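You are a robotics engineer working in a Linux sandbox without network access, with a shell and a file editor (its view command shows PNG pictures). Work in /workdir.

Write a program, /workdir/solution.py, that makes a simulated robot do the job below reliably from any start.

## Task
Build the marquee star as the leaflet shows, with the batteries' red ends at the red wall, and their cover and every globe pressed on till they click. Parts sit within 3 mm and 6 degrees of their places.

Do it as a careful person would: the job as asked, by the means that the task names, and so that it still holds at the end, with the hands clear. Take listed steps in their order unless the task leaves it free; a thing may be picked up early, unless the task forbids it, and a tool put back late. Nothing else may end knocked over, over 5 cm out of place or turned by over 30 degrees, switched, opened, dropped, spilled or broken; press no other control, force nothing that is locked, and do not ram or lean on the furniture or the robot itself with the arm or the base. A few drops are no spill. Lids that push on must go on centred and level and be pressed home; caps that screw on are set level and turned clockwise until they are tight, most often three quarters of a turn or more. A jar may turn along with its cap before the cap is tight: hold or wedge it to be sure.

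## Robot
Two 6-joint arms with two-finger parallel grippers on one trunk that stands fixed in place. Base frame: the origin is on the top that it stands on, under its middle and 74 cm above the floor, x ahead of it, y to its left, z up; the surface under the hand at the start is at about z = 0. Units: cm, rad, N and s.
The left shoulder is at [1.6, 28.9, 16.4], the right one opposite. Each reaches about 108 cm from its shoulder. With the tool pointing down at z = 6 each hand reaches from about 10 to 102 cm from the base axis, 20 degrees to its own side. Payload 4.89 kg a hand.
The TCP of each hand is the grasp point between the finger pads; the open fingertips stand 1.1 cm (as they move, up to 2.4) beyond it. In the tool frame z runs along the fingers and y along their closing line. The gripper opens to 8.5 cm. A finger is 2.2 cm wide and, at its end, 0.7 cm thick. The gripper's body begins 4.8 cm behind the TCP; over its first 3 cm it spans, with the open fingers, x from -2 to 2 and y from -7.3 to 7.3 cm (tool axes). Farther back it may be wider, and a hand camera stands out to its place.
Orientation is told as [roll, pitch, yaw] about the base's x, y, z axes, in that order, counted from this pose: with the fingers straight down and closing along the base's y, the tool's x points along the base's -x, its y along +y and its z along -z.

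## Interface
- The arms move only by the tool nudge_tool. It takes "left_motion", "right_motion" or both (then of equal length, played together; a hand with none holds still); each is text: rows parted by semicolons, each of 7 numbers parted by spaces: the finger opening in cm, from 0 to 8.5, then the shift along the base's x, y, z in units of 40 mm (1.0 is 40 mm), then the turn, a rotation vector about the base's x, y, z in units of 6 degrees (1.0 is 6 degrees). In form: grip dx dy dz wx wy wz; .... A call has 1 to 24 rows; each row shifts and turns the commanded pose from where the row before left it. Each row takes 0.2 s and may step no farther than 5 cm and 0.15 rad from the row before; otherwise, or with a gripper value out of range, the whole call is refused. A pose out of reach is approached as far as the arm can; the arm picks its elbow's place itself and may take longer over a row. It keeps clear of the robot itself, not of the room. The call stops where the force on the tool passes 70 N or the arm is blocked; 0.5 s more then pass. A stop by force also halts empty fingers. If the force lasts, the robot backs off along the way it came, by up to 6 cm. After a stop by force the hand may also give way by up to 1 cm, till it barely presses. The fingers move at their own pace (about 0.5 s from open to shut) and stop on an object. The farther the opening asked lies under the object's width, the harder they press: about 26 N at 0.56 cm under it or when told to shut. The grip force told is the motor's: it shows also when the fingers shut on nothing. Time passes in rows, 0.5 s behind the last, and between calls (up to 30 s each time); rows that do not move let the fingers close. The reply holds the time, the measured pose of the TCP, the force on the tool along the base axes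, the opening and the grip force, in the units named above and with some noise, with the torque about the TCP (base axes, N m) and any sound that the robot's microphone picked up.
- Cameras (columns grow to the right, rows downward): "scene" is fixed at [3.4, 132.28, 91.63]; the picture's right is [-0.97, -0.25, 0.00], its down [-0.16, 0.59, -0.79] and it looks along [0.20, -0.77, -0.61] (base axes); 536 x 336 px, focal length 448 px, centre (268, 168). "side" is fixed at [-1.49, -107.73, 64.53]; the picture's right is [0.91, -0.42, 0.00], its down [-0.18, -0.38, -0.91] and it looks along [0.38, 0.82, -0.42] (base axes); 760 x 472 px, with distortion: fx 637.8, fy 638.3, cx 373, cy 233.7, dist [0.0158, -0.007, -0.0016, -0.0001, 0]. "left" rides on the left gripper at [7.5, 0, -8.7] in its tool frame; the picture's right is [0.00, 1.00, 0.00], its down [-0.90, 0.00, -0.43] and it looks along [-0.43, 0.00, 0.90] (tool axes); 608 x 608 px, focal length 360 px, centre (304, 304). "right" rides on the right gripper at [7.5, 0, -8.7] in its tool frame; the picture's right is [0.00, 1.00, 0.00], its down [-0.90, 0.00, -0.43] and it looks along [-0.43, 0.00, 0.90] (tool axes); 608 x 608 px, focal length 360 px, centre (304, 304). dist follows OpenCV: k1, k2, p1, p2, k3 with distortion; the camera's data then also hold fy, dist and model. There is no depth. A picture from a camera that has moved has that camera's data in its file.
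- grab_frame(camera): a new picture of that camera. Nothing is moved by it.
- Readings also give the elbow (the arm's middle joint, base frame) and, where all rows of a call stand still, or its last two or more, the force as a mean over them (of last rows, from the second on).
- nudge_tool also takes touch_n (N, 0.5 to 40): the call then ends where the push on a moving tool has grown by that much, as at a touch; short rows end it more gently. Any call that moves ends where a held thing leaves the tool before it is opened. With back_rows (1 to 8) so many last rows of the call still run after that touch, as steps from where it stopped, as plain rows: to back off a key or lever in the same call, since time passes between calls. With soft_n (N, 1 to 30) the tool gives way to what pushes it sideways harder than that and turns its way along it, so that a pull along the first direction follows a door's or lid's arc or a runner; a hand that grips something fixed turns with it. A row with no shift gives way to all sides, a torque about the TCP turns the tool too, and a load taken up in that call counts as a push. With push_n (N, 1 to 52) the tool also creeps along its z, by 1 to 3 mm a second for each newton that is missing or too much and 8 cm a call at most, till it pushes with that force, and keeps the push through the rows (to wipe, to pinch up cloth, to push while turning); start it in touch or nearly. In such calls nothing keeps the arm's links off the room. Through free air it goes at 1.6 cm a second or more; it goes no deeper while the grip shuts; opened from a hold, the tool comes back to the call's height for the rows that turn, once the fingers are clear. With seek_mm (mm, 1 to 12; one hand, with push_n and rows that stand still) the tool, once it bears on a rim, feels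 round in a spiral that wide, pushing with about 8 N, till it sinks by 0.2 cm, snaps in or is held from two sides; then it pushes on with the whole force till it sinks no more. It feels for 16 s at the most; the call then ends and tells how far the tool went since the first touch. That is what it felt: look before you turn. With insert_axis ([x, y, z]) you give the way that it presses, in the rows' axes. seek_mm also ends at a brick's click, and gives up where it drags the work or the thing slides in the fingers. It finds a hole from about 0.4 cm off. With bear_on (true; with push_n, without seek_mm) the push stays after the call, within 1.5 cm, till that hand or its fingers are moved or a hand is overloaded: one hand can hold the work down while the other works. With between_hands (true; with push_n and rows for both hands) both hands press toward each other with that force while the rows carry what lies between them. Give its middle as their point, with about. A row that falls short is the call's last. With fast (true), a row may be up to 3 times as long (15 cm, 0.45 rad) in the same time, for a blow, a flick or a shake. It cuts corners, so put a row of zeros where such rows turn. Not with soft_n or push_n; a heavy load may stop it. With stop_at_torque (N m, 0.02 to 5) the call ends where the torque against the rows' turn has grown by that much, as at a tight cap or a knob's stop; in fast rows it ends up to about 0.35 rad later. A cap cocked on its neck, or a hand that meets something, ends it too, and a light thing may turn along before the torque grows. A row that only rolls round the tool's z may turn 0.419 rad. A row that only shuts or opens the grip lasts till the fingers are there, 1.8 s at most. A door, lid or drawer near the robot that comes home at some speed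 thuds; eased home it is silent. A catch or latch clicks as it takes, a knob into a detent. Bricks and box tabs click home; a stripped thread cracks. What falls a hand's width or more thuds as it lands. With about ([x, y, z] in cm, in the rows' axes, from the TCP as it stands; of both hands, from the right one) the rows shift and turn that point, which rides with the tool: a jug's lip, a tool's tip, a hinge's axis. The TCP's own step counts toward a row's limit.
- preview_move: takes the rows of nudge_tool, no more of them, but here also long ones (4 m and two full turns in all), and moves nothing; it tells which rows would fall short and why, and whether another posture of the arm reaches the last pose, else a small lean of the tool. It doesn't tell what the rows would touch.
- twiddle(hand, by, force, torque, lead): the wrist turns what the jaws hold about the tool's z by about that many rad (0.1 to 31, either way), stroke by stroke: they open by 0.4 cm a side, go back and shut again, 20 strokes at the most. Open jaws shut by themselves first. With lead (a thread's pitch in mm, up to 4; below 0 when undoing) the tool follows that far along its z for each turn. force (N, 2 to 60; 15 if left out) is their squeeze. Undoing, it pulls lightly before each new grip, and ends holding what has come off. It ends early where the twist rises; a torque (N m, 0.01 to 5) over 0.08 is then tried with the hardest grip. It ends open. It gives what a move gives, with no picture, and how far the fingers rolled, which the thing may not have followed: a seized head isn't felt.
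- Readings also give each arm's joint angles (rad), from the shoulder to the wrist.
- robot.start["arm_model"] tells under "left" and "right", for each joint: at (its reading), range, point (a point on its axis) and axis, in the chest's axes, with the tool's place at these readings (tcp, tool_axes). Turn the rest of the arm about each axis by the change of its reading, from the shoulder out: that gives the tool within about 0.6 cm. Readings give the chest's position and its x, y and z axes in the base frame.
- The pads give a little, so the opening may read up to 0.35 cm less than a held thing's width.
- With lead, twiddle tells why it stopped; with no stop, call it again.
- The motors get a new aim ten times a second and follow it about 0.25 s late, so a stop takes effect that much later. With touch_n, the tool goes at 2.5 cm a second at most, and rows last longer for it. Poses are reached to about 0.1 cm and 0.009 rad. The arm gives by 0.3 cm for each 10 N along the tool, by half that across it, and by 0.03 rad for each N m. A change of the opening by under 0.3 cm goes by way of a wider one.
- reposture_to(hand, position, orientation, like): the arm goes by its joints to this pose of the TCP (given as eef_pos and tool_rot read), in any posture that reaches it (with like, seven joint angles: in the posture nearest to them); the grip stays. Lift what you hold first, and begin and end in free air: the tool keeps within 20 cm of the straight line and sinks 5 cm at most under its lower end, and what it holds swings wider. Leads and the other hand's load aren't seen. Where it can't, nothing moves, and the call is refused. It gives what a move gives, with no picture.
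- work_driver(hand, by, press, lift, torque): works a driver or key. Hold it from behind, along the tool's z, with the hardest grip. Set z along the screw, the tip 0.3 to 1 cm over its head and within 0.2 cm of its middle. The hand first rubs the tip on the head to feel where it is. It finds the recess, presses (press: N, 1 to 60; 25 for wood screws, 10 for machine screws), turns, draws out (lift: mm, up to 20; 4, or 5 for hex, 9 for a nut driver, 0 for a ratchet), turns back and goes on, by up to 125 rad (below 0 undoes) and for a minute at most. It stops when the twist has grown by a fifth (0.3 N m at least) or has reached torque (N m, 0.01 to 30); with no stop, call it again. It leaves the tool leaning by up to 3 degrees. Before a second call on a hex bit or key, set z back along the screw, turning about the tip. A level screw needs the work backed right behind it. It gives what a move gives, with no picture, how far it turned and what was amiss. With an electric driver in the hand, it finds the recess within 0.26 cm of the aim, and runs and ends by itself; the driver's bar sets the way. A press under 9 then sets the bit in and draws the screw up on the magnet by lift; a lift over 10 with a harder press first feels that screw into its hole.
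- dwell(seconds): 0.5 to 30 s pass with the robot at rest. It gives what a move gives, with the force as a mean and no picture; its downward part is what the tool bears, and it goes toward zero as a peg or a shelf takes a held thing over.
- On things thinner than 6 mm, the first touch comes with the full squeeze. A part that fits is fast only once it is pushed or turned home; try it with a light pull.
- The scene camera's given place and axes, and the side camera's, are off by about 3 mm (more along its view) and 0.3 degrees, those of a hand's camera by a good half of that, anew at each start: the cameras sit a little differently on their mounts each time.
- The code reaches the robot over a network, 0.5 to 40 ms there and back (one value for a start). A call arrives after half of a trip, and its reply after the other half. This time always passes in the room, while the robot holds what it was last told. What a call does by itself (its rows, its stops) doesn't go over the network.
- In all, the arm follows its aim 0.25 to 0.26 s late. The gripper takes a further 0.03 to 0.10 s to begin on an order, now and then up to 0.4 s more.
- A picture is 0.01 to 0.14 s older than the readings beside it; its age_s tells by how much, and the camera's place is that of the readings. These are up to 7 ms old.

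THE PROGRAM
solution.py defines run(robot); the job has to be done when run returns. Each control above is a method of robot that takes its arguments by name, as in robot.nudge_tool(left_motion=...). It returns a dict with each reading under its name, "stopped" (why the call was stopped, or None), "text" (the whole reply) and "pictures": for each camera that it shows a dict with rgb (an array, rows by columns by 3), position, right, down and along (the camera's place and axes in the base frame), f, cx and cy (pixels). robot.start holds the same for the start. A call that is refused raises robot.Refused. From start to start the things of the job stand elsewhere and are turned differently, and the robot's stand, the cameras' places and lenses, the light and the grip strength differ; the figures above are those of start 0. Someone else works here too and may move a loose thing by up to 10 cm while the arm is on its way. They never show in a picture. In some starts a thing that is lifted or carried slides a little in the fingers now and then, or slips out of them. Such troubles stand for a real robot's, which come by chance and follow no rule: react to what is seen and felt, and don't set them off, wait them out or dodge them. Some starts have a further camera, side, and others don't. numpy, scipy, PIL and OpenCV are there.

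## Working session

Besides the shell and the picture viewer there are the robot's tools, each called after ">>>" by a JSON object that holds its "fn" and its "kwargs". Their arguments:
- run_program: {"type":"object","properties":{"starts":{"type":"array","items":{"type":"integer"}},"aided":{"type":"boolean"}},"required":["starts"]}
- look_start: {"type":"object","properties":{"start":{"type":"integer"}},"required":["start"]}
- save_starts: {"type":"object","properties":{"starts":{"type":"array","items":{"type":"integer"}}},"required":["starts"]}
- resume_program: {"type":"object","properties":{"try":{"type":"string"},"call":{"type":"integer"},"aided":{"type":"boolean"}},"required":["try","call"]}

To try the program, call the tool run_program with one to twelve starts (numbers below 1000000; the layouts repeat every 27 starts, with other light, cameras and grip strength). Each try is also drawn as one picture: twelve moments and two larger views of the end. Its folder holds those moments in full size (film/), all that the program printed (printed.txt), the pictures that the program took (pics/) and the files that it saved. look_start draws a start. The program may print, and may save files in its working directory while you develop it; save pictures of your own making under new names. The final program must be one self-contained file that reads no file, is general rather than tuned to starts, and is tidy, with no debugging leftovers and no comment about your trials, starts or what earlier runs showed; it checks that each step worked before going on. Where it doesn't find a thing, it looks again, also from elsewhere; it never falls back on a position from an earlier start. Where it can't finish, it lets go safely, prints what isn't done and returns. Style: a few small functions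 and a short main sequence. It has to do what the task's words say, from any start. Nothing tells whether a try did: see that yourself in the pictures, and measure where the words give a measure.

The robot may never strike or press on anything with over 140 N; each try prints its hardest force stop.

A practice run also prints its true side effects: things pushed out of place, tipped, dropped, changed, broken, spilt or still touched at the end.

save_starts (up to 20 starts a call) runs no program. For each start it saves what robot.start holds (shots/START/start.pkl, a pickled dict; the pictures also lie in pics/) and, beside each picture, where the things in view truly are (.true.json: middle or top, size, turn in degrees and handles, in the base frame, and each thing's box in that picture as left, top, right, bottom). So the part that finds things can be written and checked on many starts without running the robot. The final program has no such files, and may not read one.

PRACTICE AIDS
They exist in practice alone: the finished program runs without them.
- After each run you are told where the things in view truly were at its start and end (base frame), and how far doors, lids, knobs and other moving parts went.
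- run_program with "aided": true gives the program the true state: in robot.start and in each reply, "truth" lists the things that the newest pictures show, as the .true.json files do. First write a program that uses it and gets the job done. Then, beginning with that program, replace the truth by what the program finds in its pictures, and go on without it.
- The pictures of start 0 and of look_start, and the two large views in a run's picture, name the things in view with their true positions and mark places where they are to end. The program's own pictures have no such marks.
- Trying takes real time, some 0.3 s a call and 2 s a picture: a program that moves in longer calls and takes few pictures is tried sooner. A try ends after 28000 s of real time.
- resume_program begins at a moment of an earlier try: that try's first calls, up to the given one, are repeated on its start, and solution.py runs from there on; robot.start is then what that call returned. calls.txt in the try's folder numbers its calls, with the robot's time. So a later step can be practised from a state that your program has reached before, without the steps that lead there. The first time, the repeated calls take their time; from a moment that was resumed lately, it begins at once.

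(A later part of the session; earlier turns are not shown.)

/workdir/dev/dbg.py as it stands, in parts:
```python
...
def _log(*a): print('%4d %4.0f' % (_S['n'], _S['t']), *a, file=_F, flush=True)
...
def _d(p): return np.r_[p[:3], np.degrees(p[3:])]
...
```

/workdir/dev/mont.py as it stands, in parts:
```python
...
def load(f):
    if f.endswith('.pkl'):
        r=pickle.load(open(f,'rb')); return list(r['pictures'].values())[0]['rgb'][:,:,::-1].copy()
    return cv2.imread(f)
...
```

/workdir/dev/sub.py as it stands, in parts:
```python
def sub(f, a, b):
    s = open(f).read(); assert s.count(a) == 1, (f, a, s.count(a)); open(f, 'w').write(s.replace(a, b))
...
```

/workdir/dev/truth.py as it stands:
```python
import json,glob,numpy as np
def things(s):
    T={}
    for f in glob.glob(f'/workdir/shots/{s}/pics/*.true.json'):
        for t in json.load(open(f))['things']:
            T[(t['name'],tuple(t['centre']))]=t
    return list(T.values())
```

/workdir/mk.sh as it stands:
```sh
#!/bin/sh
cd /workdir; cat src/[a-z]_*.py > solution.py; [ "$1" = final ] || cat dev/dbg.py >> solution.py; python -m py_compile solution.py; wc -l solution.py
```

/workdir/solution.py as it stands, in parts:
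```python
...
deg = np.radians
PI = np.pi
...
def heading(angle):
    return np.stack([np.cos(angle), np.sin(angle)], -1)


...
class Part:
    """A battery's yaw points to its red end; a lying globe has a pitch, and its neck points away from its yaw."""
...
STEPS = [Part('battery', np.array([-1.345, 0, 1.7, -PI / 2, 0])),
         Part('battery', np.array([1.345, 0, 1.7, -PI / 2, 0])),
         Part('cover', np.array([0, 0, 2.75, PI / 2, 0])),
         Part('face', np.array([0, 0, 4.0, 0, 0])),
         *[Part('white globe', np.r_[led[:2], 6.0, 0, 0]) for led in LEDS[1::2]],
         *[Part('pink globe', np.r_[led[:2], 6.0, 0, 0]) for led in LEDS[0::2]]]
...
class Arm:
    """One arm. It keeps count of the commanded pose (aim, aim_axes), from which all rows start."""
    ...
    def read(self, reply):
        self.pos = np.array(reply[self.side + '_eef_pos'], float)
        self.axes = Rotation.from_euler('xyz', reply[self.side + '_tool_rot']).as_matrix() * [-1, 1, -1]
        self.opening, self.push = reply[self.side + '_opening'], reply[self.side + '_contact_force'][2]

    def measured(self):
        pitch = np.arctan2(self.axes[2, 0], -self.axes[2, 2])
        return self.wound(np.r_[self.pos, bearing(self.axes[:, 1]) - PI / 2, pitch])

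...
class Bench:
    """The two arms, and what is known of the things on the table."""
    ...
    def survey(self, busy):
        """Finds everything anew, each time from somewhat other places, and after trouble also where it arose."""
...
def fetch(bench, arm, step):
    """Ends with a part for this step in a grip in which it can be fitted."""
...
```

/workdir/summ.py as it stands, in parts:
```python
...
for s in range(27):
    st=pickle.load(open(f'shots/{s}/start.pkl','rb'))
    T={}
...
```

```bash
cd /workdir && cat dev/dbg.py; echo ------; cat dev/fault.py; echo -----; cat dev/sub.py; echo ----; cat dev/rv.py dev/picof.py dev/mont.py; ls dev; cat runs/036_start20481/printed.txt; cat runs/036_start310558/printed.txt
```

```text
# ---- development trace
import time as _t, traceback as _tb, pickle as _pk
np.set_printoptions(suppress=True, precision=2, linewidth=200)
_F = open('trace.txt', 'w'); _S = dict(n=0, pic=0, t=0, truth=[], t0=_t.time())
def _log(*a): print('%4d %4.0f' % (_S['n'], _S['t']), *a, file=_F, flush=True)
class _Robot:
    def __init__(s, r): s.r = r; s.start = r.start; s.Refused = r.Refused
    def __getattr__(s, k):
        def call(**kw):
            _S['n'] += 1; out = getattr(s.r, k)(**kw); _S['t'] = out.get('t', _S['t'])
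            if k == 'grab_frame':
                _S['pic'] += 1; _S['lastpic'] = out['pictures'][kw['camera']]; _S['truth'] = out.get('truth', [])
            if k == 'preview_move' and 'every row' not in out['text']: _S.setdefault('why', []).append(out['text'].split('(row')[-1][:45])
            if k == 'nudge_tool':
                side = 'left' if 'left_motion' in kw else 'right'
                heard = [l for l in out['text'].split('\n') if 'heard' in l or 'seek' in l or 'spiral' in l]
                o = {a: b for a, b in kw.items() if 'motion' not in a}
                if _S.get('low') is not None and not o and not out['stopped']: _S['low'].append('%+.2f,%+.2f,%+.1f z%.2f/%.0f%s' % (*(np.array(out[side + '_eef_pos']) - _S['seat'][:3])[:2], np.degrees(wrap(out[side + '_tool_rot'][2] - _S['seat'][3])), out[side + '_eef_pos'][2] - _S['seat'][2], out[side + '_contact_force'][2], ' '.join(heard)[6:]))
                elif o or out['stopped'] or heard or 'out of reach' in out['text']:
                    _log('   nudge', side[0], o, np.array(out[side + '_eef_pos']), 'F', np.array(out[side + '_contact_force']).round(1), 'op', out[side + '_opening'], str(out['stopped'] or '')[:70] + (' SHORT ' + out['text'].split('out of reach')[1][:90] if 'out of reach' in out['text'] else ''), ' '.join(heard)[:160])
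            return out
        return call
def _wrap(name, after=None, before=None):
    f = globals()[name]
    def g(*a, **k):
        if before: before(*a, **k)
        r = f(*a, **k)
        if after: after(r, *a, **k)
        return r
    globals()[name] = g
def _d(p): return np.r_[p[:3], np.degrees(p[3:])]
_wrap('carry_out', before=lambda b, s: _log('STEP', STEPS.index(s), s.name, 'real %.0f' % (_t.time() - _S['t0'])))
_wrap('choose', lambda r, b, a, o, p: _log('  choose', p, 'cost %.2f' % r.cost, _d(r.pose), 'clear %.2f' % clearance(r.pose, r.opening, r.obstacles), *((_d(r.part.pose), 'q%.2f' % r.part.quality, 'ready' if r.hold.ready else 'RELAY lean %.0f' % np.degrees(r.hold.lean)) if r.part else ())) if 'bring' not in p else None)
_wrap('fit_rim', lambda r, v, g, *a: _log('  rim', len(v), _d(r[0]), 'moved', _d(r[0] - g)[[0, 1, 3]], 'q%.2f' % r[1], *([v[0].camera.mount * [1, 1, 1, 57, 57, 57]] if len(a) > 1 else [])))
_H = []
_wrap('fit_held', lambda r, *a: _H.append(r))
def _mh(v, a): _H.clear(); _S['old'] = (a.hold.offset.copy(), a.hold.turn); a.hold.name in ('battery', 'cover', 'face') and _pk.dump((a.pos, a.axes, a.opening, a.hold.name, a.hold.offset, a.hold.turn, a.camera.mount, a.camera.mat, _S['lastpic']), open('held_%03d.pkl' % _S['n'], 'wb'))
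_wrap('measure_hold', lambda r, v, a: _log('  held', a.hold.offset, 'change', a.hold.offset - _S['old'][0], 'turn %.2f' % np.degrees(a.hold.turn - _S['old'][1]), 'q%.2f/%d' % (max(h[1] for h in _H), len(_H)), 'pitch %.1f' % np.degrees(max(_H, key=lambda h: h[1])[0][4])), _mh)
_wrap('press', lambda r, a, s, k: _log('  pressed', r, 'off', a.pos - s[:3], 'yaw %.2f' % np.degrees(wrap(bearing(a.axes[:, 1]) - PI / 2 - s[3]))), lambda a, s, k: _log('  seat', _d(s)))
def _lb(a, s, k): _S['low'] = []; _S['seat'] = s
def _la(r, a, s, k): _log('  lower', r, ' | '.join(_S['low'])); _S['low'] = None
_wrap('lower', _la, _lb)
_sg = Arm.set_grip
def _setgrip(s, o): _sg(s, o); o or _log('   shut', s.opening, s.pos)
Arm.set_grip = _setgrip
_sv = Bench.survey
def _survey(s, b):
    _sv(s, b); _log('  leaflet', _d(s.leaflet.pose), 'star', _d(s.star), 'real %.0f' % (_t.time() - _S['t0']))
    _log('  loose', '; '.join('%s %s %.2f' % (p.name[:5], _d(p.pose).round(1), p.quality) for p in sorted(s.loose, key=lambda p: p.name)))
    cv2.imwrite('free_%d.png' % s.surveys, np.uint8(s.free[::-1, ::-1]) * 255)
Bench.survey = _survey
_ti = Trouble.__init__
def _tr(s, *a): _log('TROUBLE', *a, *(_S.get('why', [])[-2:] if 'no way' in a[0] else ())); _ti(s, *a)
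Trouble.__init__ = _tr
_run = run
def run(robot):
    try: _run(_Robot(robot))
    except Exception: _log(_tb.format_exc()); raise
    _log('END pics', _S['pic'], 'real %.0f' % (_t.time() - _S['t0']))
------

# ---- fault injection
import random as _r
del STEPS[10:], STEPS[6:9]
_FT = dict(mode=None, when=0)
def _plan(b, s):
    if not _FT.get('rng'): _FT['rng'] = _r.Random(float(sum(b.left.robot.start['pictures']['scene']['position'])))
    _FT['mode'] = _FT['rng'].choice(['way', 'way', 'over', 'over', 'low']); _FT['when'] = _FT['rng'].uniform(0.45, 1); _FT['step'] = s
    if s.name in ('battery', 'cover') and _FT['rng'].random() < 0.45: _FT['mode'] = None
    _log('FAULT planned', _FT['mode'])
_wrap('carry_out', before=_plan)
def _drop(a):
    _FT['mode'] = None; _log('FAULT drop', a.pos)
    h, a.hold = a.hold, None; a.set_grip(a.opening + 0.8); a.hold = h; a.set_grip(0)
_wrap('press', before=lambda a, s, k: _drop(a) if _FT['mode'] in ('over', 'way') else None)
_wrap('lower', before=lambda a, s, k: _drop(a) if _FT['mode'] == 'low' else None)
_rows = Arm.rows
def _frows(s, poses):
    out = _rows(s, poses)
    if _FT.get('now'):
        _FT['now'] = False; k = list(out)[0]; rows = [r.split() for r in out[k].split(';')]; i = int(_FT['when'] * (len(rows) - 4))
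        for r in rows[i:i + 2]: r[0] = '%.2f' % (s.opening + 0.8)
        out[k] = '; '.join(' '.join(r) for r in rows); _log('FAULT drop on the way', poses[i][:3])
    return out
Arm.rows = _frows
_send = Arm.send
def _fsend(s, poses, **o):
    if _FT['mode'] == 'way' and s.hold and s.hold.ready and len(poses) > 8 and min(p[2] for p in poses) > 11: _FT['mode'] = None; _FT['now'] = True
    return _send(s, poses, **o)
Arm.send = _fsend

_note = Bench.note
def _fnote(s, views):
    r = _note(s, views)
    if s.strayed:
        key = s.strayed[0].name.split()[0]
        _log('  seen', '; '.join('%s %.2f%s' % (_d(p.pose).round(1), p.quality, 'R' * p.raised) for p in (r if len(views) == 1 else s.loose) if p.name == s.strayed[0].name and (p.pose[2] > 3.5 or 'globe' not in p.name or p.pose[4]))[-300:])
        _log('  truth', '; '.join('%s %s' % (t.get('centre'), {k: t[k] for k in ('yaw', 'tilt') if k in t}) for t in _S['truth'] if key in t['name'] and ('cover' in key or 'cover' not in t['name']) and ('globe' not in t['name'] or t.get('tilt') or t['centre'][2] > 3))[:500])
    return r
Bench.note = _fnote
-----
def sub(f, a, b):
    s = open(f).read(); assert s.count(a) == 1, (f, a, s.count(a)); open(f, 'w').write(s.replace(a, b))
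def between(f, a, b, new):
    s = open(f).read(); i = s.index(a); j = s.index(b, i) if b else len(s); open(f, 'w').write(s[:i] + new + s[j:])
A, B, C, D, E_, F = ['/workdir/src/' + n + '.py' for n in ('a_head', 'b_arm', 'c_vision', 'd_find', 'e_bench', 'f_steps')]
G = '/workdir/dev/dbg.py'
----
# views from run folders
import glob, json, re, sys, os
exec(''.join(open(f).read() for f in sorted(glob.glob('/workdir/src/[a-z]_*.py'))))
np.set_printoptions(suppress=True, precision=2, linewidth=200)
def pic(f):
    p = json.load(open(f[:-4] + '.json')); p['rgb'] = cv2.imread(f)[:, :, ::-1]; return p
def mount_of(d):
    for l in open(d + '/trace.txt'):
        m = re.search(r'rim [5-9]\d* .*q\S+ \[(.*)\]', l) or re.search(r'rim 1\d .*q\S+ \[(.*)\]', l)
        if m: return np.array(m.group(1).split(), float) / [1, 1, 1, 57, 57, 57]
    return np.zeros(6)
def surveys(d):
    """lists of picture files: 3-4 left ones at survey height, then the right ones at that height"""
    out, cur = [], None
    for f in sorted(glob.glob(d + '/pics/*_left.png') + glob.glob(d + '/pics/*_right.png'), key=lambda f: int(os.path.basename(f).split('_')[0])):
        if '/000_' in f: continue
        high = json.load(open(f[:-4] + '.json'))['position'][2] > 33
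        if high and 'left' in os.path.basename(f) and (cur is None or 'right' in os.path.basename(cur[-1])): cur = []; out.append(cur)
        if high and cur is not None: cur.append(f)
        if not high: cur = None
    return out
def views_of(files, d=None, opening=8.5):
    cams = {'left': Camera(), 'right': Camera()}
    if d: cams['right'].mount = mount_of(d)
    return [View(pic(f), cams['left' if f.endswith('left.png') else 'right'], opening) for f in files]
import sys, glob, os
d=sys.argv[1]
grabs=[int(l.split()[0]) for l in open(d+'/calls.txt') if 'grab_frame' in l]
pics=sorted([f for f in glob.glob(d+'/pics/*.png') if not os.path.basename(f).startswith('000_') and ('left' in os.path.basename(f) or 'right' in os.path.basename(f))], key=lambda f:int(os.path.basename(f).split('_')[0]))
for c in sys.argv[2:]:
    c=int(c); print(pics[max(i for i,g in enumerate(grabs) if g<=c)], end=' ')
import sys,cv2,numpy as np,pickle
def load(f):
    if f.endswith('.pkl'):
        r=pickle.load(open(f,'rb')); return list(r['pictures'].values())[0]['rgb'][:,:,::-1].copy()
    return cv2.imread(f)
if __name__=='__main__':
    cols=int(sys.argv[1]); sc=float(sys.argv[2]); fs=sys.argv[3:]
    ims=[cv2.resize(load(f),None,fx=sc,fy=sc,interpolation=cv2.INTER_CUBIC if sc>1 else cv2.INTER_AREA) for f in fs]
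    for im,f in zip(ims,fs): cv2.putText(im,f.split('/')[-1],(3,14),0,0.5,(0,255,255),1)
    h=max(i.shape[0] for i in ims); w=max(i.shape[1] for i in ims)
    rows=-(-len(ims)//cols)
    M=np.zeros((rows*h,cols*w,3),np.uint8)
    for k,i in enumerate(ims): M[k//cols*h:k//cols*h+i.shape[0],k%cols*w:k%cols*w+i.shape[1]]=i
    cv2.imwrite('/workdir/v/a.png',M)
base0.py
base1.py
c1.py
col.py
crop.py
data.py
dbg.py
e1.py
e2.py
e3.py
e32.py
e33.py
e34.py
e35.py
e36.py
e4.py
e5.py
e6.py
e7.py
e8.py
e9.py
f.sh
fault.py
heldfits.pkl
heldset.pkl
heldset.py
lay.py
lib.py
low.py
m1.py
m2.py
m3.py
mont.py
picof.py
rv.py
src_016
src_024
src_027
src_031
src_036
sub.py
t1.py
t10.py
t11.py
t2.py
t2b.py
t3.py
t4.py
t5.py
t6.py
t7.py
t8.py
t9.py
t_cov.py
t_cov2.py
t_cov3.py
t_cov4.py
t_held2.py
t_held3.py
t_leaf.py
t_red.py
tr.sh
tri.py
truth.py
vis0.py
Fitting a cover: the cover left the fingers.
Fitting a cover: there is no way to grip a cover.
Fitting a cover: there is no way to grip a cover.
Fitting a cover: there is no way to grip a cover.
Fitting a cover: there is no way to grip a cover.
Fitting a cover: there is no way to grip a cover.
Fitting a cover: there is no way to grip a cover.
Fitting a cover: there is no way to grip a cover.
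Not fitted: cover, face, white globe, white globe, white globe, white globe, white globe, pink globe, pink globe, pink globe, pink globe, pink globe.
Fitting a pink globe: the fingers missed the pink globe.
Fitting a pink globe: the right hand was stopped on its way.
Fitting a pink globe: the right hand was stopped on its way.
Fitting a pink globe: the right hand was stopped on its way.
Fitting a pink globe: the right hand was stopped on its way.
Fitting a pink globe: the right hand was stopped on its way.
Fitting a pink globe: the right hand was stopped on its way.
Fitting a pink globe: the right hand was stopped on its way.
Not fitted: pink globe.
```

View /workdir/runs/036_start20481/film.png

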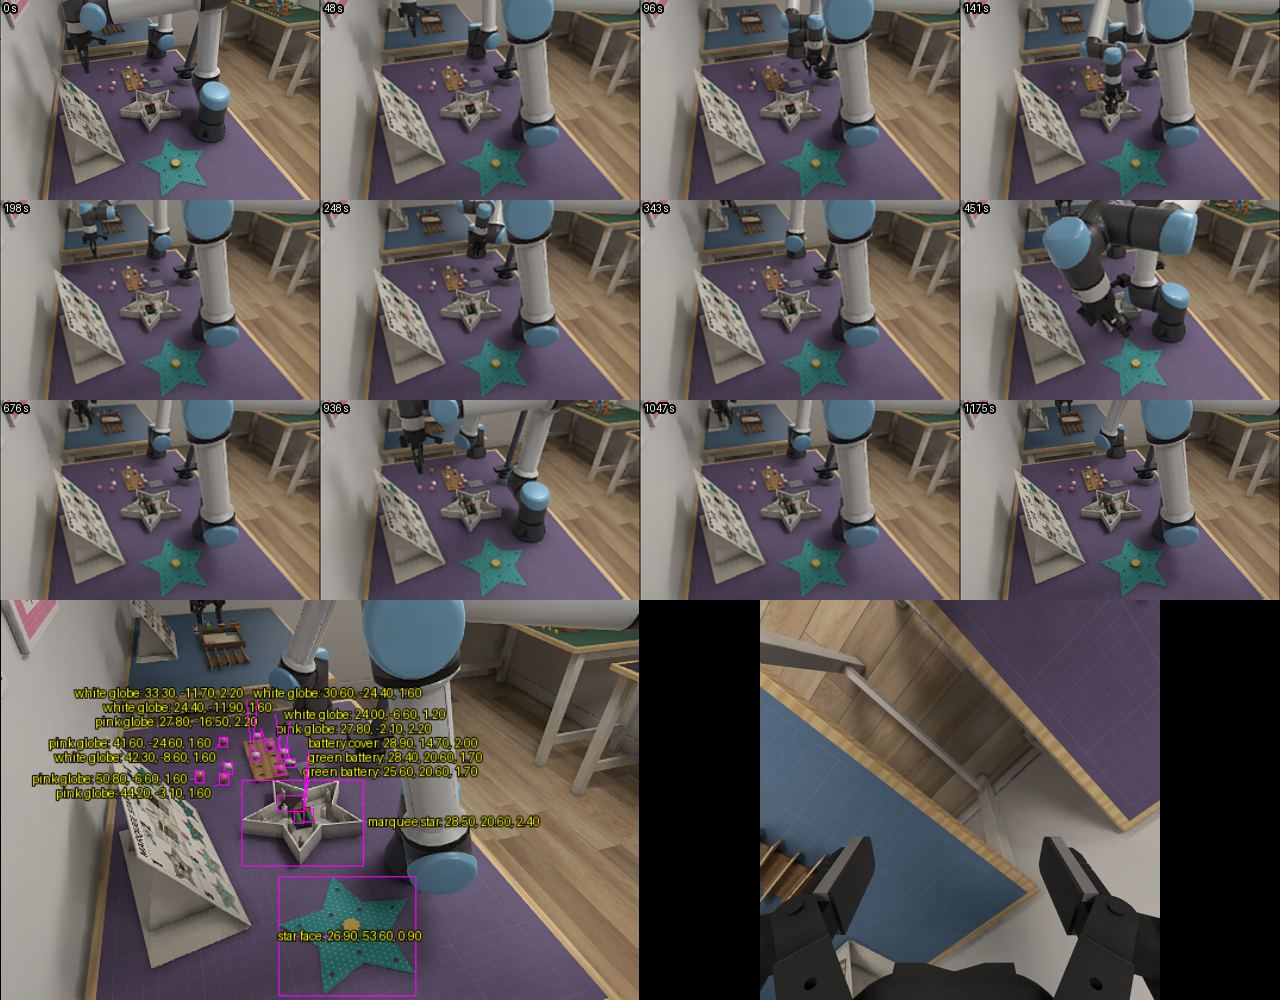

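```bash
cd /workdir && cut -c1-220 runs/036_start310558/calls.txt | sed -n '925,1000p'; wc -l runs/036_start310558/calls.txt runs/036_start20481/calls.txt
```

```text
925 1325.2 s grab_frame
926 1327.8 s preview_move
927 1333.2 s nudge_tool
928 1335.1 s nudge_tool
929 1335.1 s grab_frame
930 1335.5 s preview_move
931 1340.2 s nudge_tool
932 1340.2 s grab_frame
933 1340.5 s preview_move
934 1345.0 s nudge_tool
935 1345.1 s grab_frame
936 1371.1 s preview_move
937 1376.7 s nudge_tool
938 1379.0 s nudge_tool
939 1384.4 s nudge_tool
940 1385.1 s nudge_tool
941 1385.2 s preview_move
942 1390.7 s nudge_tool
943 1393.7 s nudge_tool
944 1393.7 s grab_frame
945 1394.0 s preview_move
946 1397.3 s nudge_tool
947 1397.4 s grab_frame
948 1397.6 s preview_move
949 1401.7 s nudge_tool
950 1401.8 s grab_frame
951 1402.0 s preview_move
952 1405.4 s nudge_tool
953 1405.4 s grab_frame
954 1411.7 s nudge_tool
955 1413.4 s nudge_tool
956 1413.5 s preview_move
957 1416.8 s nudge_tool
958 1416.8 s grab_frame
959 1417.1 s preview_move
960 1420.4 s nudge_tool
961 1420.5 s grab_frame
962 1420.8 s preview_move
963 1426.1 s nudge_tool
964 1426.1 s grab_frame
965 1426.4 s preview_move
966 1430.2 s nudge_tool
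967 1430.2 s grab_frame
968 1430.5 s preview_move
969 1434.2 s nudge_tool
970 1434.2 s grab_frame
971 1434.5 s preview_move
972 1437.9 s nudge_tool
973 1437.9 s grab_frame
974 1438.1 s preview_move
975 1442.7 s nudge_tool
976 1442.7 s grab_frame
977 1443.0 s preview_move
978 1448.3 s nudge_tool
979 1451.3 s nudge_tool
980 1451.3 s grab_frame
981 1454.0 s preview_move
982 1459.4 s nudge_tool
983 1461.1 s nudge_tool
984 1461.2 s grab_frame
985 1461.4 s preview_move
986 1466.2 s nudge_tool
987 1466.2 s grab_frame
988 1466.5 s preview_move
989 1471.0 s nudge_tool
990 1471.1 s grab_frame
991 1501.1 s preview_move
992 1506.8 s nudge_tool
993 1510.0 s nudge_tool
994 1514.6 s nudge_tool
995 1514.6 s preview_move
996 1520.7 s nudge_tool
997 1524.4 s nudge_tool
998 1524.4 s grab_frame
999 1524.7 s preview_move
1000 1528.0 s nudge_tool
 1103 runs/036_start310558/calls.txt
  548 runs/036_start20481/calls.txt
 1651 total
```

```bash
cd /workdir && awk '{print $1,$2,$4}' runs/036_start310558/calls.txt | sed -n '540,680p' | awk '{printf "%s:%s:%s ", $1,$2,substr($3,1,1)}'; echo; echo; awk '{print $1,$2,$4}' runs/036_start20481/calls.txt | sed -n '90,200p' | awk '{printf "%s:%s:%s ", $1,$2,substr($3,1,1)}'
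```

```text
540:638.0:g 541:639.0:p 542:640.1:n 543:643.9:n 544:646.0:n 545:647.0:n 546:648.9:n 547:649.0:p 548:653.6:n 549:653.6:g 550:654.0:p 551:656.1:n 552:657.3:n 553:658.4:n 554:659.5:n 555:660.7:n 556:661.8:n 557:663.0:n 558:664.1:n 559:665.2:n 560:666.4:n 561:667.5:n 562:668.6:n 563:669.8:n 564:670.9:n 565:672.0:n 566:673.2:n 567:674.3:n 568:675.5:n 569:676.6:n 570:677.3:n 571:678.7:n 572:680.0:n 573:682.0:p 574:684.9:n 575:684.9:g 576:687.1:p 577:688.3:n 578:692.1:n 579:694.4:n 580:695.3:n 581:697.3:n 582:697.4:p 583:700.4:n 584:700.4:g 585:700.9:p 586:703.0:n 587:704.2:n 588:705.3:n 589:706.4:n 590:707.6:n 591:708.7:n 592:709.8:n 593:711.0:n 594:712.1:n 595:713.2:n 596:714.4:n 597:715.5:n 598:716.7:n 599:717.8:n 600:718.9:n 601:720.1:n 602:721.2:n 603:722.3:n 604:723.5:n 605:724.2:n 606:725.6:n 607:726.9:n 608:728.8:p 609:731.7:n 610:731.8:g 611:736.4:p 612:737.5:n 613:741.4:n 614:743.7:n 615:744.6:n 616:746.6:n 617:746.6:p 618:750.2:n 619:750.2:g 620:750.6:p 621:752.7:n 622:753.9:n 623:755.0:n 624:756.1:n 625:757.3:n 626:758.4:n 627:759.6:n 628:760.7:n 629:761.8:n 630:763.0:n 631:764.1:n 632:765.2:n 633:766.4:n 634:767.5:n 635:768.6:n 636:769.8:n 637:770.9:n 638:772.1:n 639:772.8:n 640:774.2:n 641:775.5:n 642:777.1:p 643:780.8:n 644:780.8:g 645:782.7:p 646:783.9:n 647:787.7:n 648:790.0:n 649:790.9:n 650:792.9:n 651:793.0:p 652:797.5:n 653:797.5:g 654:797.9:p 655:800.1:n 656:801.2:n 657:802.4:n 658:803.5:n 659:804.6:n 660:805.8:n 661:806.9:n 662:808.0:n 663:809.2:n 664:810.3:n 665:811.4:n 666:812.6:n 667:813.7:n 668:814.9:n 669:816.0:n 670:817.1:n 671:818.3:n 672:819.4:n 673:820.1:n 674:821.5:n 675:822.8:n 676:823.6:p 677:828.1:n 678:828.2:g 679:829.1:p 680:830.2:n 

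90:158.2:p 91:159.1:n 92:160.2:n 93:164.4:n 94:166.7:n 95:167.6:n 96:169.7:n 97:169.9:p 98:175.0:n 99:178.3:n 100:181.9:n 101:182.9:n 102:185.0:n 103:185.1:p 104:186.8:n 105:186.8:g 106:188.0:p 107:189.2:n 108:193.4:n 109:195.5:n 110:196.4:n 111:198.4:n 112:198.4:p 113:203.3:n 114:203.3:g 115:203.7:p 116:207.0:n 117:208.2:n 118:209.3:n 119:210.4:n 120:211.5:n 121:212.6:n 122:213.8:n 123:214.9:n 124:216.0:n 125:217.1:n 126:218.2:n 127:219.3:n 128:220.5:n 129:221.6:n 130:222.7:n 131:223.8:n 132:224.9:n 133:226.1:n 134:227.2:n 135:228.3:n 136:229.4:n 137:230.5:n 138:231.6:n 139:232.8:n 140:233.9:n 141:235.0:n 142:235.7:n 143:237.0:n 144:239.0:n 145:239.0:p 146:239.0:p 147:239.0:p 148:239.0:p 149:239.0:p 150:244.4:n 151:247.7:n 152:247.7:g 153:249.1:p 154:249.2:p 155:249.2:p 156:249.2:p 157:249.2:p 158:250.3:n 159:255.1:n 160:258.3:n 161:259.0:n 162:259.9:n 163:261.8:n 164:262.0:p 165:267.3:n 166:269.4:n 167:272.7:n 168:276.1:n 169:277.1:n 170:279.0:n 171:279.0:p 172:280.6:n 173:280.6:g 174:281.9:p 175:283.0:n 176:287.8:n 177:290.8:n 178:291.5:n 179:292.6:n 180:294.5:n 181:294.5:p 182:299.3:n 183:304.7:n 184:307.4:n 185:307.4:p 186:312.9:n 187:316.8:n 188:316.8:g 189:317.1:p 190:320.4:n 191:320.4:g 192:320.6:p 193:324.6:n 194:324.6:g 195:324.8:p 196:328.1:n 197:328.1:g 198:333.8:n 199:335.5:n 200:335.5:p 
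```

```bash
cd /workdir && awk '{print $1,$2,$4}' runs/036_start310558/calls.txt | sed -n '676,760p' | awk '{printf "%s:%s:%s ", $1,$2,substr($3,1,1)}'; ./mk.sh; cat >> solution.py <<'EOF'

def _resume(robot):
    bench = Bench(robot); bench.done = STEPS[:13]; bench.star = np.array([35.5, 6.45, 0, deg(-0.7), 0])
    arm = bench.right
    try:
        bench.survey(arm)
        fetch(bench, arm, STEPS[13])
    except Trouble as t:
        print(t)
_run = _resume
_send0 = Arm.send
def _vsend(s, poses, **o):
    r = s.robot; keep = {}
    class R:
        Refused = r.Refused
        def nudge_tool(_, **k): keep['o'] = r.nudge_tool(**k); return keep['o']
    s.robot = R()
    try: ok = _send0(s, poses, **o)
    finally: s.robot = r
    if not ok and not o:
        _log(keep['o']['text']); _log([_d(p) for p in poses])
        for c in ('scene', 'right'): r.grab_frame(camera=c)
    return ok
Arm.send = _vsend
EOF
```

```text
676:823.6:p 677:828.1:n 678:828.2:g 679:829.1:p 680:830.2:n 681:834.0:n 682:836.4:n 683:837.3:n 684:839.2:n 685:839.3:p 686:842.9:n 687:842.9:g 688:843.4:p 689:845.7:n 690:846.8:n 691:847.9:n 692:849.1:n 693:850.2:n 694:851.4:n 695:852.5:n 696:853.6:n 697:854.8:n 698:855.9:n 699:857.0:n 700:858.2:n 701:859.3:n 702:860.4:n 703:861.6:n 704:862.7:n 705:863.8:n 706:865.0:n 707:865.7:n 708:867.1:n 709:868.4:n 710:868.7:p 711:873.2:n 712:873.3:g 713:874.1:p 714:875.3:n 715:879.1:n 716:881.6:n 717:882.6:n 718:883.5:n 719:885.4:n 720:889.2:n 721:889.2:p 722:894.9:n 723:898.9:n 724:898.9:g 725:899.2:p 726:902.5:n 727:902.5:g 728:902.9:p 729:906.8:n 730:906.8:g 731:907.1:p 732:910.5:n 733:910.5:g 734:916.2:n 735:917.9:n 736:917.9:p 737:920.9:n 738:920.9:g 739:921.1:p 740:924.5:n 741:924.5:g 742:924.7:p 743:928.5:n 744:928.5:g 745:928.8:p 746:932.6:n 747:932.6:g 748:932.8:p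 749:936.5:n 750:936.5:g 751:936.8:p 752:940.1:n 753:940.2:g 754:940.4:p 755:945.8:n 756:947.1:n 757:947.1:g 758:947.4:p 759:952.7:n 760:955.6:n 1213 solution.py
```

>>> {"fn": "resume_program", "kwargs": {"try": "runs/036_start310558", "call": 720}}

```text
start 310558: the program ran to its end; ended at 970 s after 47 calls; force stops 0; side effects: none; picture: runs/037_start310558/film.png
truly, at the start (base frame, cm): marquee star middle [37.1, 6.4, 2.4], turned -91.0 degrees; star face middle [33.1, 39.5, 0.9], turned 90.0 degrees; green battery middle [7.7, -11.2, 0.7], turned -6.0 degrees; green battery middle [15.6, -32.2, 0.7], turned -21.0 degrees; battery cover middle [23.8, -27.8, 0.5], turned -76.0 degrees; pink globe middle [32.1, -14.7, 2.2], turned -90.0 degrees; white globe middle [32.0, -19.5, 2.2], turned -90.0 degrees; pink globe middle [32.0, -29.1, 2.2], turned -90.0 degrees; white globe middle [32.0, -24.3, 2.2], turned -90.0 degrees; pink globe middle [37.6, -14.7, 2.2], turned -90.0 degrees; white globe middle [29.3, -40.2, 1.6], turned -23.0 degrees; pink globe middle [53.9, -11.7, 1.6], turned 166.0 degrees; white globe middle [52.5, -20.8, 1.6], turned 78.0 degrees; pink globe middle [50.2, -41.1, 1.6], turned 169.0 degrees; white globe middle [58.4, -21.7, 1.6], turned -14.0 degrees; star leaflet middle [68.7, 8.4, 13.3], turned -90.0 degrees
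truly, at the end (base frame, cm): marquee star middle [37.0, 6.4, 2.4], turned -91.0 degrees; star face middle [34.4, 7.3, 4.5], turned 53.0 degrees; green battery middle [34.2, 6.5, 1.7], turned -90.0 degrees; battery cover middle [35.6, 6.4, 3.0], turned -91.0 degrees; pink globe middle [45.9, 6.3, 5.6], turned -74.0 degrees; white globe middle [34.0, 11.4, 5.6], turned -91.0 degrees; pink globe middle [27.2, 0.5, 5.6], turned -46.0 degrees; white globe middle [39.8, 9.5, 5.6], turned -91.0 degrees; pink globe middle [38.8, 16.2, 5.6], turned -60.0 degrees; white globe middle [39.7, 3.3, 5.6], turned 55.0 degrees; pink globe middle [27.3, 12.6, 5.6], turned -149.0 degrees; white globe middle [30.4, 6.5, 5.6], turned 107.0 degrees; pink globe middle [58.7, -40.2, 1.3], turned 97.0 degrees; white globe middle [33.9, 1.5, 5.6], turned 15.0 degrees; globe holder middle [34.8, -24.3, 0.6], turned -90.0 degrees
the right hand was stopped on its way
```

```bash
cd /workdir && cut -c1-1800 runs/037_start310558/trace.txt; ls runs/037_start310558/pics | tail -8
```

```text
  42  957   rim 9 [35.58  6.49  4.72 -0.6   0.  ] moved [ 0.08 -0.01 -0.6 ] q0.97 [-0.13 -0.02 -0.05 -0.06 -0.14 -0.12]
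  42  957   leaflet [59.    8.25  0.    0.    0.  ] star [35.58  6.49  0.   -0.6   0.  ] real 1185
  42  957   loose pink  [ 59.1 -40.1   1.2   6.6  73. ] 0.82
  43  957   choose grip a pink globe cost 6.47 [ 59.66 -40.01   2.69   6.57  45.  ] clear 0.24 [ 59.11 -40.08   1.24   6.57  73.  ] q0.82 RELAY lean -28
  45  970    nudge r {} [ 63.89 -39.35  11.88] F [-0.2 -0.7  0.3] op 3.71 stopped in row 10 (right hand): the arm was blocked (hand on something 
  45  970 t: 969.9
left_eef_pos: [-25.91, 68.0, 32.09]
left_tool_rot: [0.002, 0.0, 2.784]
left_contact_force: [0.0, -1.4, 0.1]
left_wrist_torque: [0.01, -0.03, 0.0]
left_opening: 8.45
left_gripper_force: 0.2
left_joint angles: [-2.789, -0.244, 0.0, 1.848, 1.606, 1.573, -0.003]
left_elbow: [16.01, 39.04, 57.46]
right_eef_pos: [63.89, -39.35, 11.88]
right_tool_rot: [0.001, 0.518, 0.11]
right_contact_force: [-0.2, -0.7, 0.3]
right_wrist_torque: [0.03, -0.02, 0.02]
right_opening: 3.71
right_gripper_force: 0.1
right_joint angles: [-0.138, 0.581, 0.0, 1.36, 1.435, 1.689, -0.215]
right_elbow: [29.12, -44.38, 51.78]
right joints allow a turn about the tool's z of: [3.142, -2.793]
the right wrist leant on something, up to 93 N
chest position: [0.0, -0.03, 16.4]
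chest axes: [[1.0, 0.0, 0.0], [0.0, 1.0, 0.0], [0.0, 0.0, 1.0]]
hardest press of base, trunk or arm so far: 80 N
stops so far: 1
stopped in row 10 (right hand): the arm was blocked (hand on something outside); the commanded pose is now the measured one
  45  970 [array([ 64.74, -34.54,  17.  ,  18.96,   0.  ]), array([ 65.12, -36.94,  17.  ,  12.77,   0.  ]), array([ 65.49, -39.34,  17.  ,   6.57,   0.  ]), array([ 65.49, -39.34,  15.79,   6.57,   6.43]), array([ 65.49, -39.34,  14.59,   6.57,  12.86]), array([ 65.49, -39.34,  13.38,   6.57,  19.29]), array([ 65.49, -39.34,  12.18,   6.57,  25.71]), array([ 65.49, -39.34,  10.97,   6.57,  32.14]), array([ 65.49, -39.34,   9.77,   6.57,  38.57]), array([ 65.49, -39.34,   8.56,   6.57,  45.  ]), array([ 65.49, -39.34,   8.56,   6.57,  45.  ]), array([ 65.49, -39.34,   8.56,   6.57,  45.  ])]
  47  970 TROUBLE the right hand was stopped on its way
  47  970 END pics 15 real 1193
809_right.json
809_right.png
813_right.json
813_right.png
817_scene.json
817_scene.png
818_right.json
818_right.png
```

```bash
cd /workdir && python dev/mont.py 2 1.2 runs/037_start310558/pics/817_scene.png runs/037_start310558/pics/818_right.png; cat dev/lay.py | head -40; ls shots | head -50
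```

```text
import sys; sys.path.insert(0,'dev')
from truth import *
import cv2
ims=[]
for s in range(27):
    T=things(s); out=[]
    S=2.9
    im=np.full((int(85*S),int(145*S),3),255,np.uint8)
    q=lambda p:(int((78-p[1])*S),int((78-p[0])*S))
    for c,r in (((6,42),7.5),((6,-42),7.5),((0,0),4)): cv2.circle(im,q(c),int(r*S),(90,90,90),-1)
    for t in T:
        c=np.array(t['centre']); n=t['name']; a=np.radians(t['yaw'])
        if 'star' in n and 'leaf' not in n:
            R=15.5 if 'marq' in n else 14.4; a+=np.pi/2
            c=c[:2]-R*.0955*np.array([np.cos(a),np.sin(a)])
            cv2.polylines(im,[np.array([q(c+(R if i%2==0 else R*.47)*np.array([np.cos(a+i*np.pi/5),np.sin(a+i*np.pi/5)])) for i in range(10)])],True,(0,0,0) if R>15 else (160,160,0),1)
        elif 'globe' in n: cv2.circle(im,q(c),4,(200,100,255) if 'pink' in n else (160,160,160),-1 if not t['tilt'] else 1)
        else:
            u=np.array([np.cos(a),np.sin(a)])*t['size'][0]/2; v=np.array([-np.sin(a),np.cos(a)])*t['size'][1]/2
            cv2.polylines(im,[np.array([q(c[:2]+i*u+j*v) for i,j in((1,1),(1,-1),(-1,-1),(-1,1))])],True,(0,150,0) if 'green' in n else (0,0,0),1)
        d=c[:2]-[6,-42]
        if np.hypot(*d)<24: out.append((n[:7],round(float(np.hypot(*d)),1),int(np.degrees(np.arctan2(d[1],d[0])))))
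        if np.hypot(*c[:2])<15: out.append(('POST',n[:7],c[:2].tolist()))
    print(s,out)
    cv2.putText(im,str(s),(3,14),0,.5,(0,0,255)); im[-1]=0; im[:,-1]=0; ims.append(im)
ims.append(ims[0]*0)
cv2.imwrite('v/a.png',np.vstack([np.hstack(ims[i*4:i*4+4]) for i in range(7)]))
0
1
10
11
12
13
14
15
16
17
18
19
2
20
21
22
23
24
25
26
3
4
5
6
7
8
9
```

View /workdir/v/a.png

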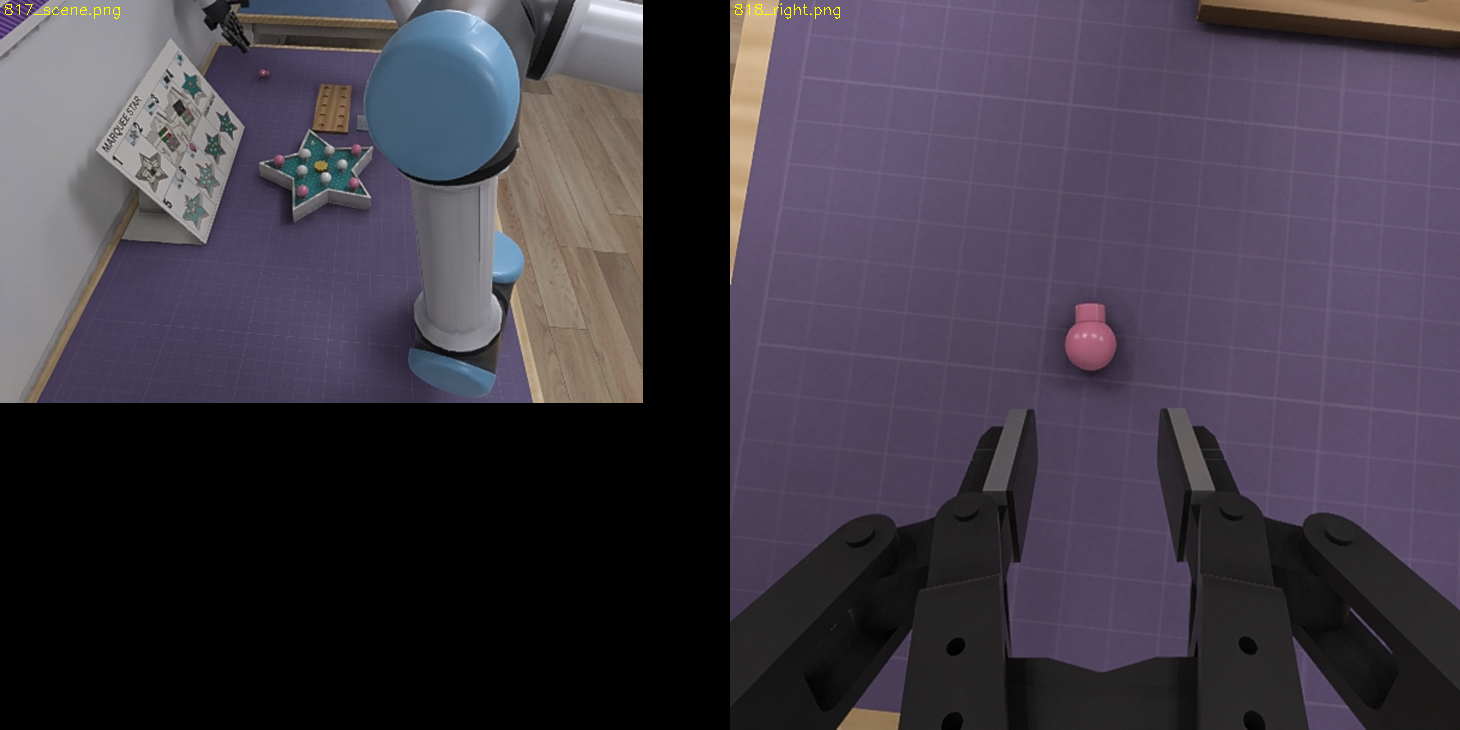

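```bash
cd /workdir && ls shots/0 shots/0/pics; grep -l "blocked" runs/*/trace.txt | head -30; grep -h "blocked" runs/0[23]*/trace.txt | cut -c1-200 | head -20; grep -l "stopped on its way" runs/*/printed.txt
cat > dev/t_wall.py <<'EOF'
import pickle, numpy as np, cv2
ims=[]
for s in range(27):
    st=pickle.load(open(f'shots/{s}/start.pkl','rb')); p=st['pictures']['scene']
    G=np.mgrid[100:-20:-0.5,110:-90:-0.5].transpose(1,2,0); P=np.dstack([G,np.zeros(G.shape[:2])])
    A=np.array([p[k] for k in ('right','down','along')]); q=(P-p['position'])@A.T
    px=np.float32(q[...,:2]/q[...,2:]*p['f']+[p['cx'],p['cy']])
    im=cv2.remap(np.ascontiguousarray(p['rgb'][...,::-1]),px,None,cv2.INTER_LINEAR)
    cv2.line(im,(0,40),(400,40),(0,255,255),1)
    cv2.putText(im,str(s),(3,14),0,.5,(0,0,255)); ims.append(cv2.resize(im,None,fx=.8,fy=.8,interpolation=cv2.INTER_AREA))
ims.append(ims[0]*0)
cv2.imwrite('v/a.png',np.vstack([np.hstack(ims[i*4:i*4+4]) for i in range(7)]))
EOF
python dev/t_wall.py
```

```text
shots/0:
pics
start.pkl

shots/0/pics:
000_left.json
000_left.png
000_left.true.json
000_right.json
000_right.png
000_right.true.json
000_scene.json
000_scene.png
000_scene.true.json
000_side.json
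000_side.png
000_side.true.json
runs/016_start1/trace.txt
runs/037_start310558/trace.txt
  45  970    nudge r {} [ 63.89 -39.35  11.88] F [-0.2 -0.7  0.3] op 3.71 stopped in row 10 (right hand): the arm was blocked (hand on something 
stopped in row 10 (right hand): the arm was blocked (hand on something outside); the commanded pose is now the measured one
runs/019_start52/printed.txt
runs/023_start51/printed.txt
runs/028_start93/printed.txt
runs/030_start48/printed.txt
runs/036_start310558/printed.txt
runs/037_start310558/printed.txt
```

View /workdir/v/a.png

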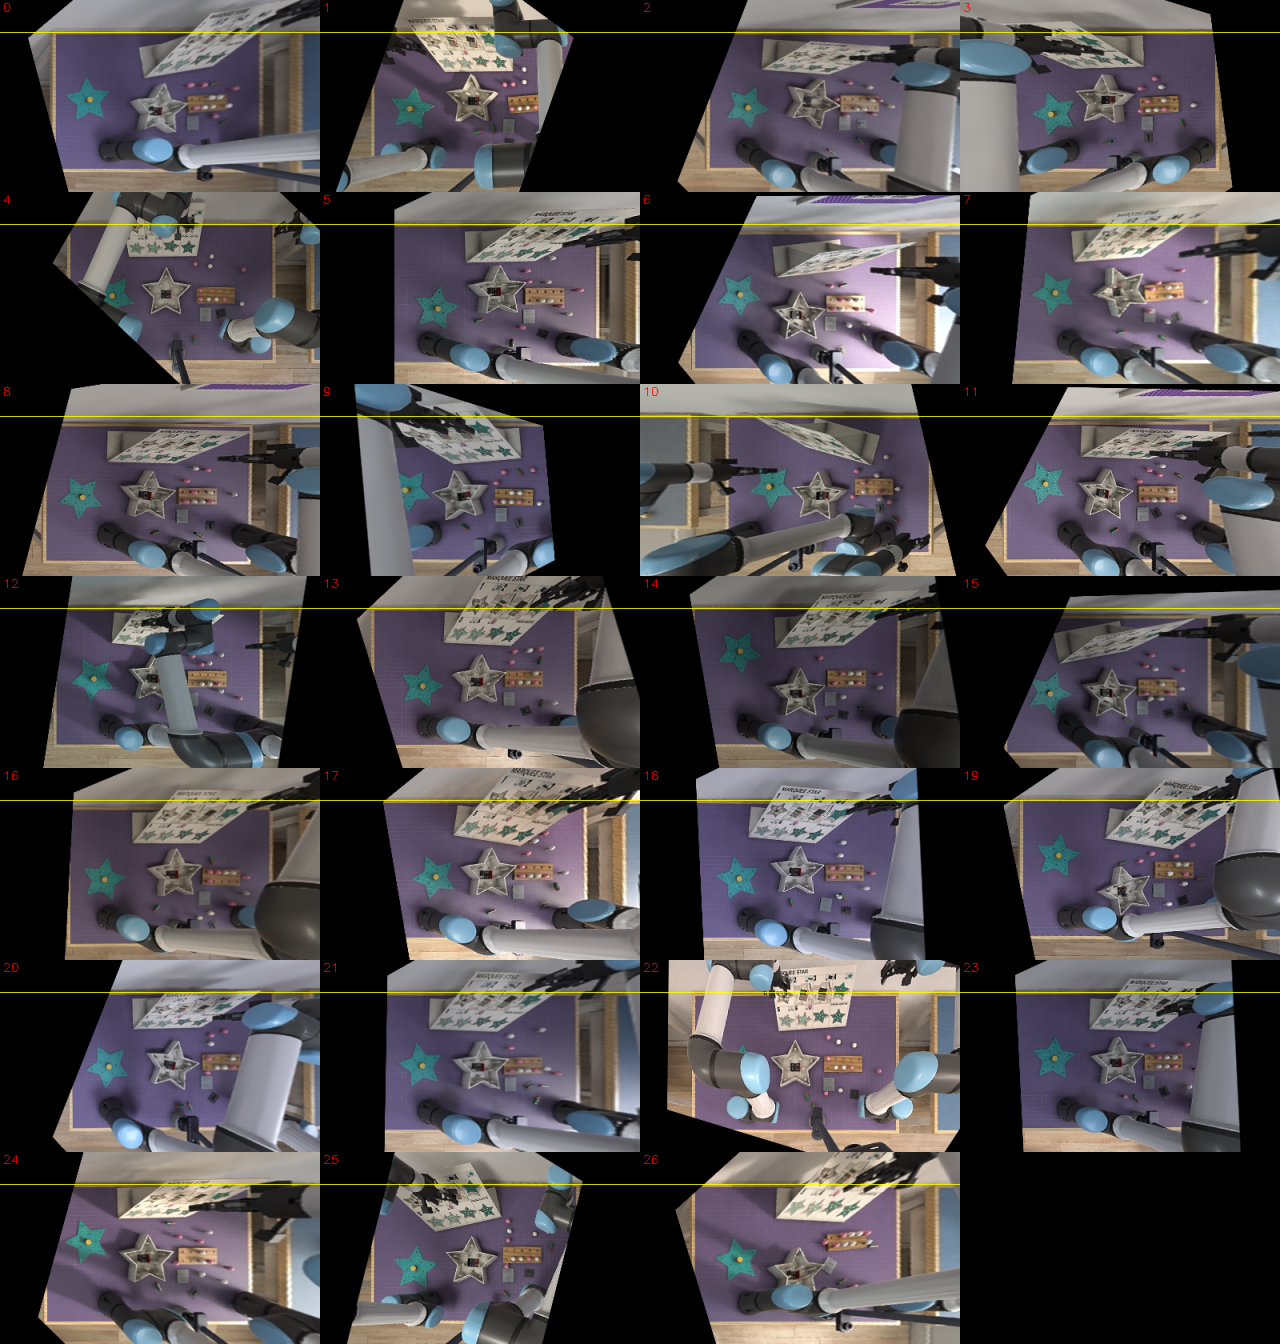

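```bash
cd /workdir && for r in 019_start52 023_start51 028_start93 030_start48; do grep -B2 "stopped on its way" runs/$r/trace.txt | cut -c1-260 | head -6; done; grep blocked runs/016_start1/trace.txt | cut -c1-200 | head -3
python - <<'EOF'
exec(open('dev/sub.py').read())
sub(G, "            if k == 'nudge_tool':\n", "            if k == 'nudge_tool':\n                for l in out['text'].split('\\n'):\n                    if not re.match(r'(t:|left_|right_|chest |heard|stopped in|(left|right) joints allow)', l) and l not in _S.setdefault('said', set()): _S['said'].add(l); _log('   SAID', l[:150])\n")
EOF
./mk.sh; cat >> solution.py <<'EOF'

def _resume(robot):
    bench = Bench(robot); bench.done = STEPS[:2]
    st = [t for t in robot.grab_frame(camera='scene')['truth']]
    _log([t for t in st if 'cover' in t['name'] or 'marquee' in t['name']])
    t = [t for t in st if 'marquee' in t['name']][0]; a = deg(t['yaw']) + PI / 2
    bench.star = np.r_[np.array(t['centre'][:2]) - 1.48 * heading(a), 0, a, 0]
    arm = bench.right
    bench.strayed = [Part('cover', arm.measured())]
    bench.survey(arm)
    _log([t for t in _S['truth'] if 'cover' in t['name']])
_run = _resume
EOF
```

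```text
 992 1235    nudge r {} [22.34 19.81  8.71] F [-0.3 -0.3 -0.3] op 3.39  
 993 1236    nudge r {} [22.34 19.81  8.72] F [-0.2 -0.2 -0.3] op 3.39  
 993 1236 TROUBLE the right hand was stopped on its way
 994 1236    nudge r {} [22.34 19.81  8.71] F [ 0.6 -0.2  0.4] op 3.39  
 995 1237    nudge r {} [22.34 19.81  8.71] F [ 0.1 -0.2  0.3] op 3.39  
 995 1237 TROUBLE the right hand was stopped on its way
 776 1393   choose grip a pink globe cost 1.55 [68.22 22.83  3.61 45.    0.  ] clear 9.00 [68.22 22.83  2.19  0.    0.  ] q0.77 ready
 781 1402    nudge r {} [68.15 23.05 13.28] F [-6.7  1.2  2.8] op 8.44  SHORT , approached as far as the arm can: row 2 (row 2: joint 3 at its end (1 is at the shoulder 
 781 1402 TROUBLE the right hand was stopped on its way
 782 1403    nudge r {} [68.17 22.74 14.43] F [-2.   0.7  0.8] op 8.6  SHORT , approached as far as the arm can: row 1 (row 1: joint 3 at its end (1 is at the shoulder 
 782 1403 TROUBLE the right hand was stopped on its way
 783 1404    nudge r {} [68.1  22.61 15.52] F [-3.   0.3  2.1] op 8.56  SHORT , approached as far as the arm can: row 1 (row 1: joint 3 at its end (1 is at the shoulder 
 383  718   truth [29.8, 2.8, 2.6] {'yaw': -16.0, 'tilt': 66}
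 386  730    nudge r {} [ 2.81  3.94 19.92] F [0.3 0.  0. ] op 8.48  SHORT , approached as far as the arm can: row 12 (row 12: the arm would meet the robot's body; s 
 386  730 TROUBLE the right hand was stopped on its way
 653 1122    nudge r {} [ 58.5  -34.93  11.22] F [ 0.6 -1.1  0.1] op 3.68 stopped in row 2 (right hand): the arm was blocked (hand on something  
 661 1136    nudge r {} [ 58.65 -35.02  11.2 ] F [ 0.1 -0.2  0.4] op 3.68 stopped in row 2 (right hand): the arm was blocked (hand on something  
1215 solution.pygrep: runs/023_start51/trace.txt: No such file or directory
```

>>> {"fn": "resume_program", "kwargs": {"try": "runs/036_start20481", "call": 182, "aided": true}}

```text
start 20481: the program ran to its end; ended at 373 s after 45 calls; force stops 0; side effects: none; picture: runs/038_start20481/film.png
truly, at the start (base frame, cm): marquee star middle [28.8, 20.4, 2.4], turned -91.0 degrees; star face middle [26.9, 53.6, 0.9], turned 176.0 degrees; green battery middle [10.4, 6.9, 0.7], turned 65.0 degrees; green battery middle [18.3, -30.6, 0.7], turned 24.0 degrees; battery cover middle [14.1, -19.8, 0.5], turned -70.0 degrees; pink globe middle [27.8, -2.1, 2.2], turned -90.0 degrees; white globe middle [24.0, -6.6, 1.2], turned -83.0 degrees; pink globe middle [27.8, -16.5, 2.2], turned -90.0 degrees; white globe middle [24.4, -11.9, 1.6], turned -100.0 degrees; pink globe middle [44.2, -3.1, 1.6], turned 88.0 degrees; white globe middle [30.6, -24.4, 1.6], turned -2.0 degrees; pink globe middle [50.8, -6.6, 1.6], turned 153.0 degrees; white globe middle [42.3, -8.6, 1.6], turned -11.0 degrees; pink globe middle [41.6, -24.6, 1.6], turned 111.0 degrees; white globe middle [33.3, -11.7, 2.2], turned -90.0 degrees; star leaflet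 middle [58.8, 29.6, 13.3], turned -80.0 degrees
truly, at the end (base frame, cm): marquee star middle [28.5, 20.4, 2.4], turned -91.0 degrees; star face middle [26.9, 53.6, 0.9], turned 176.0 degrees; green battery middle [25.7, 20.5, 1.7], turned -91.0 degrees; green battery middle [28.4, 20.4, 1.7], turned -91.0 degrees; battery cover middle [32.3, 19.4, 3.0], turned -56.0 degrees; pink globe middle [27.8, -2.1, 2.2], turned -90.0 degrees; white globe middle [24.0, -6.6, 1.2], turned -83.0 degrees; pink globe middle [27.8, -16.5, 2.2], turned -90.0 degrees; white globe middle [24.4, -11.9, 1.6], turned -100.0 degrees; pink globe middle [44.2, -3.1, 1.6], turned 88.0 degrees; white globe middle [30.6, -24.4, 1.6], turned -2.0 degrees; pink globe middle [50.8, -6.6, 1.6], turned 153.0 degrees; white globe middle [42.3, -8.6, 1.6], turned -11.0 degrees; pink globe middle [41.6, -24.6, 1.6], turned 111.0 degrees; white globe middle [33.3, -11.7, 2.2], turned -90.0 degrees; battery rest middle [18.1, -3.0, 0.5], turned -90.0 degrees
```

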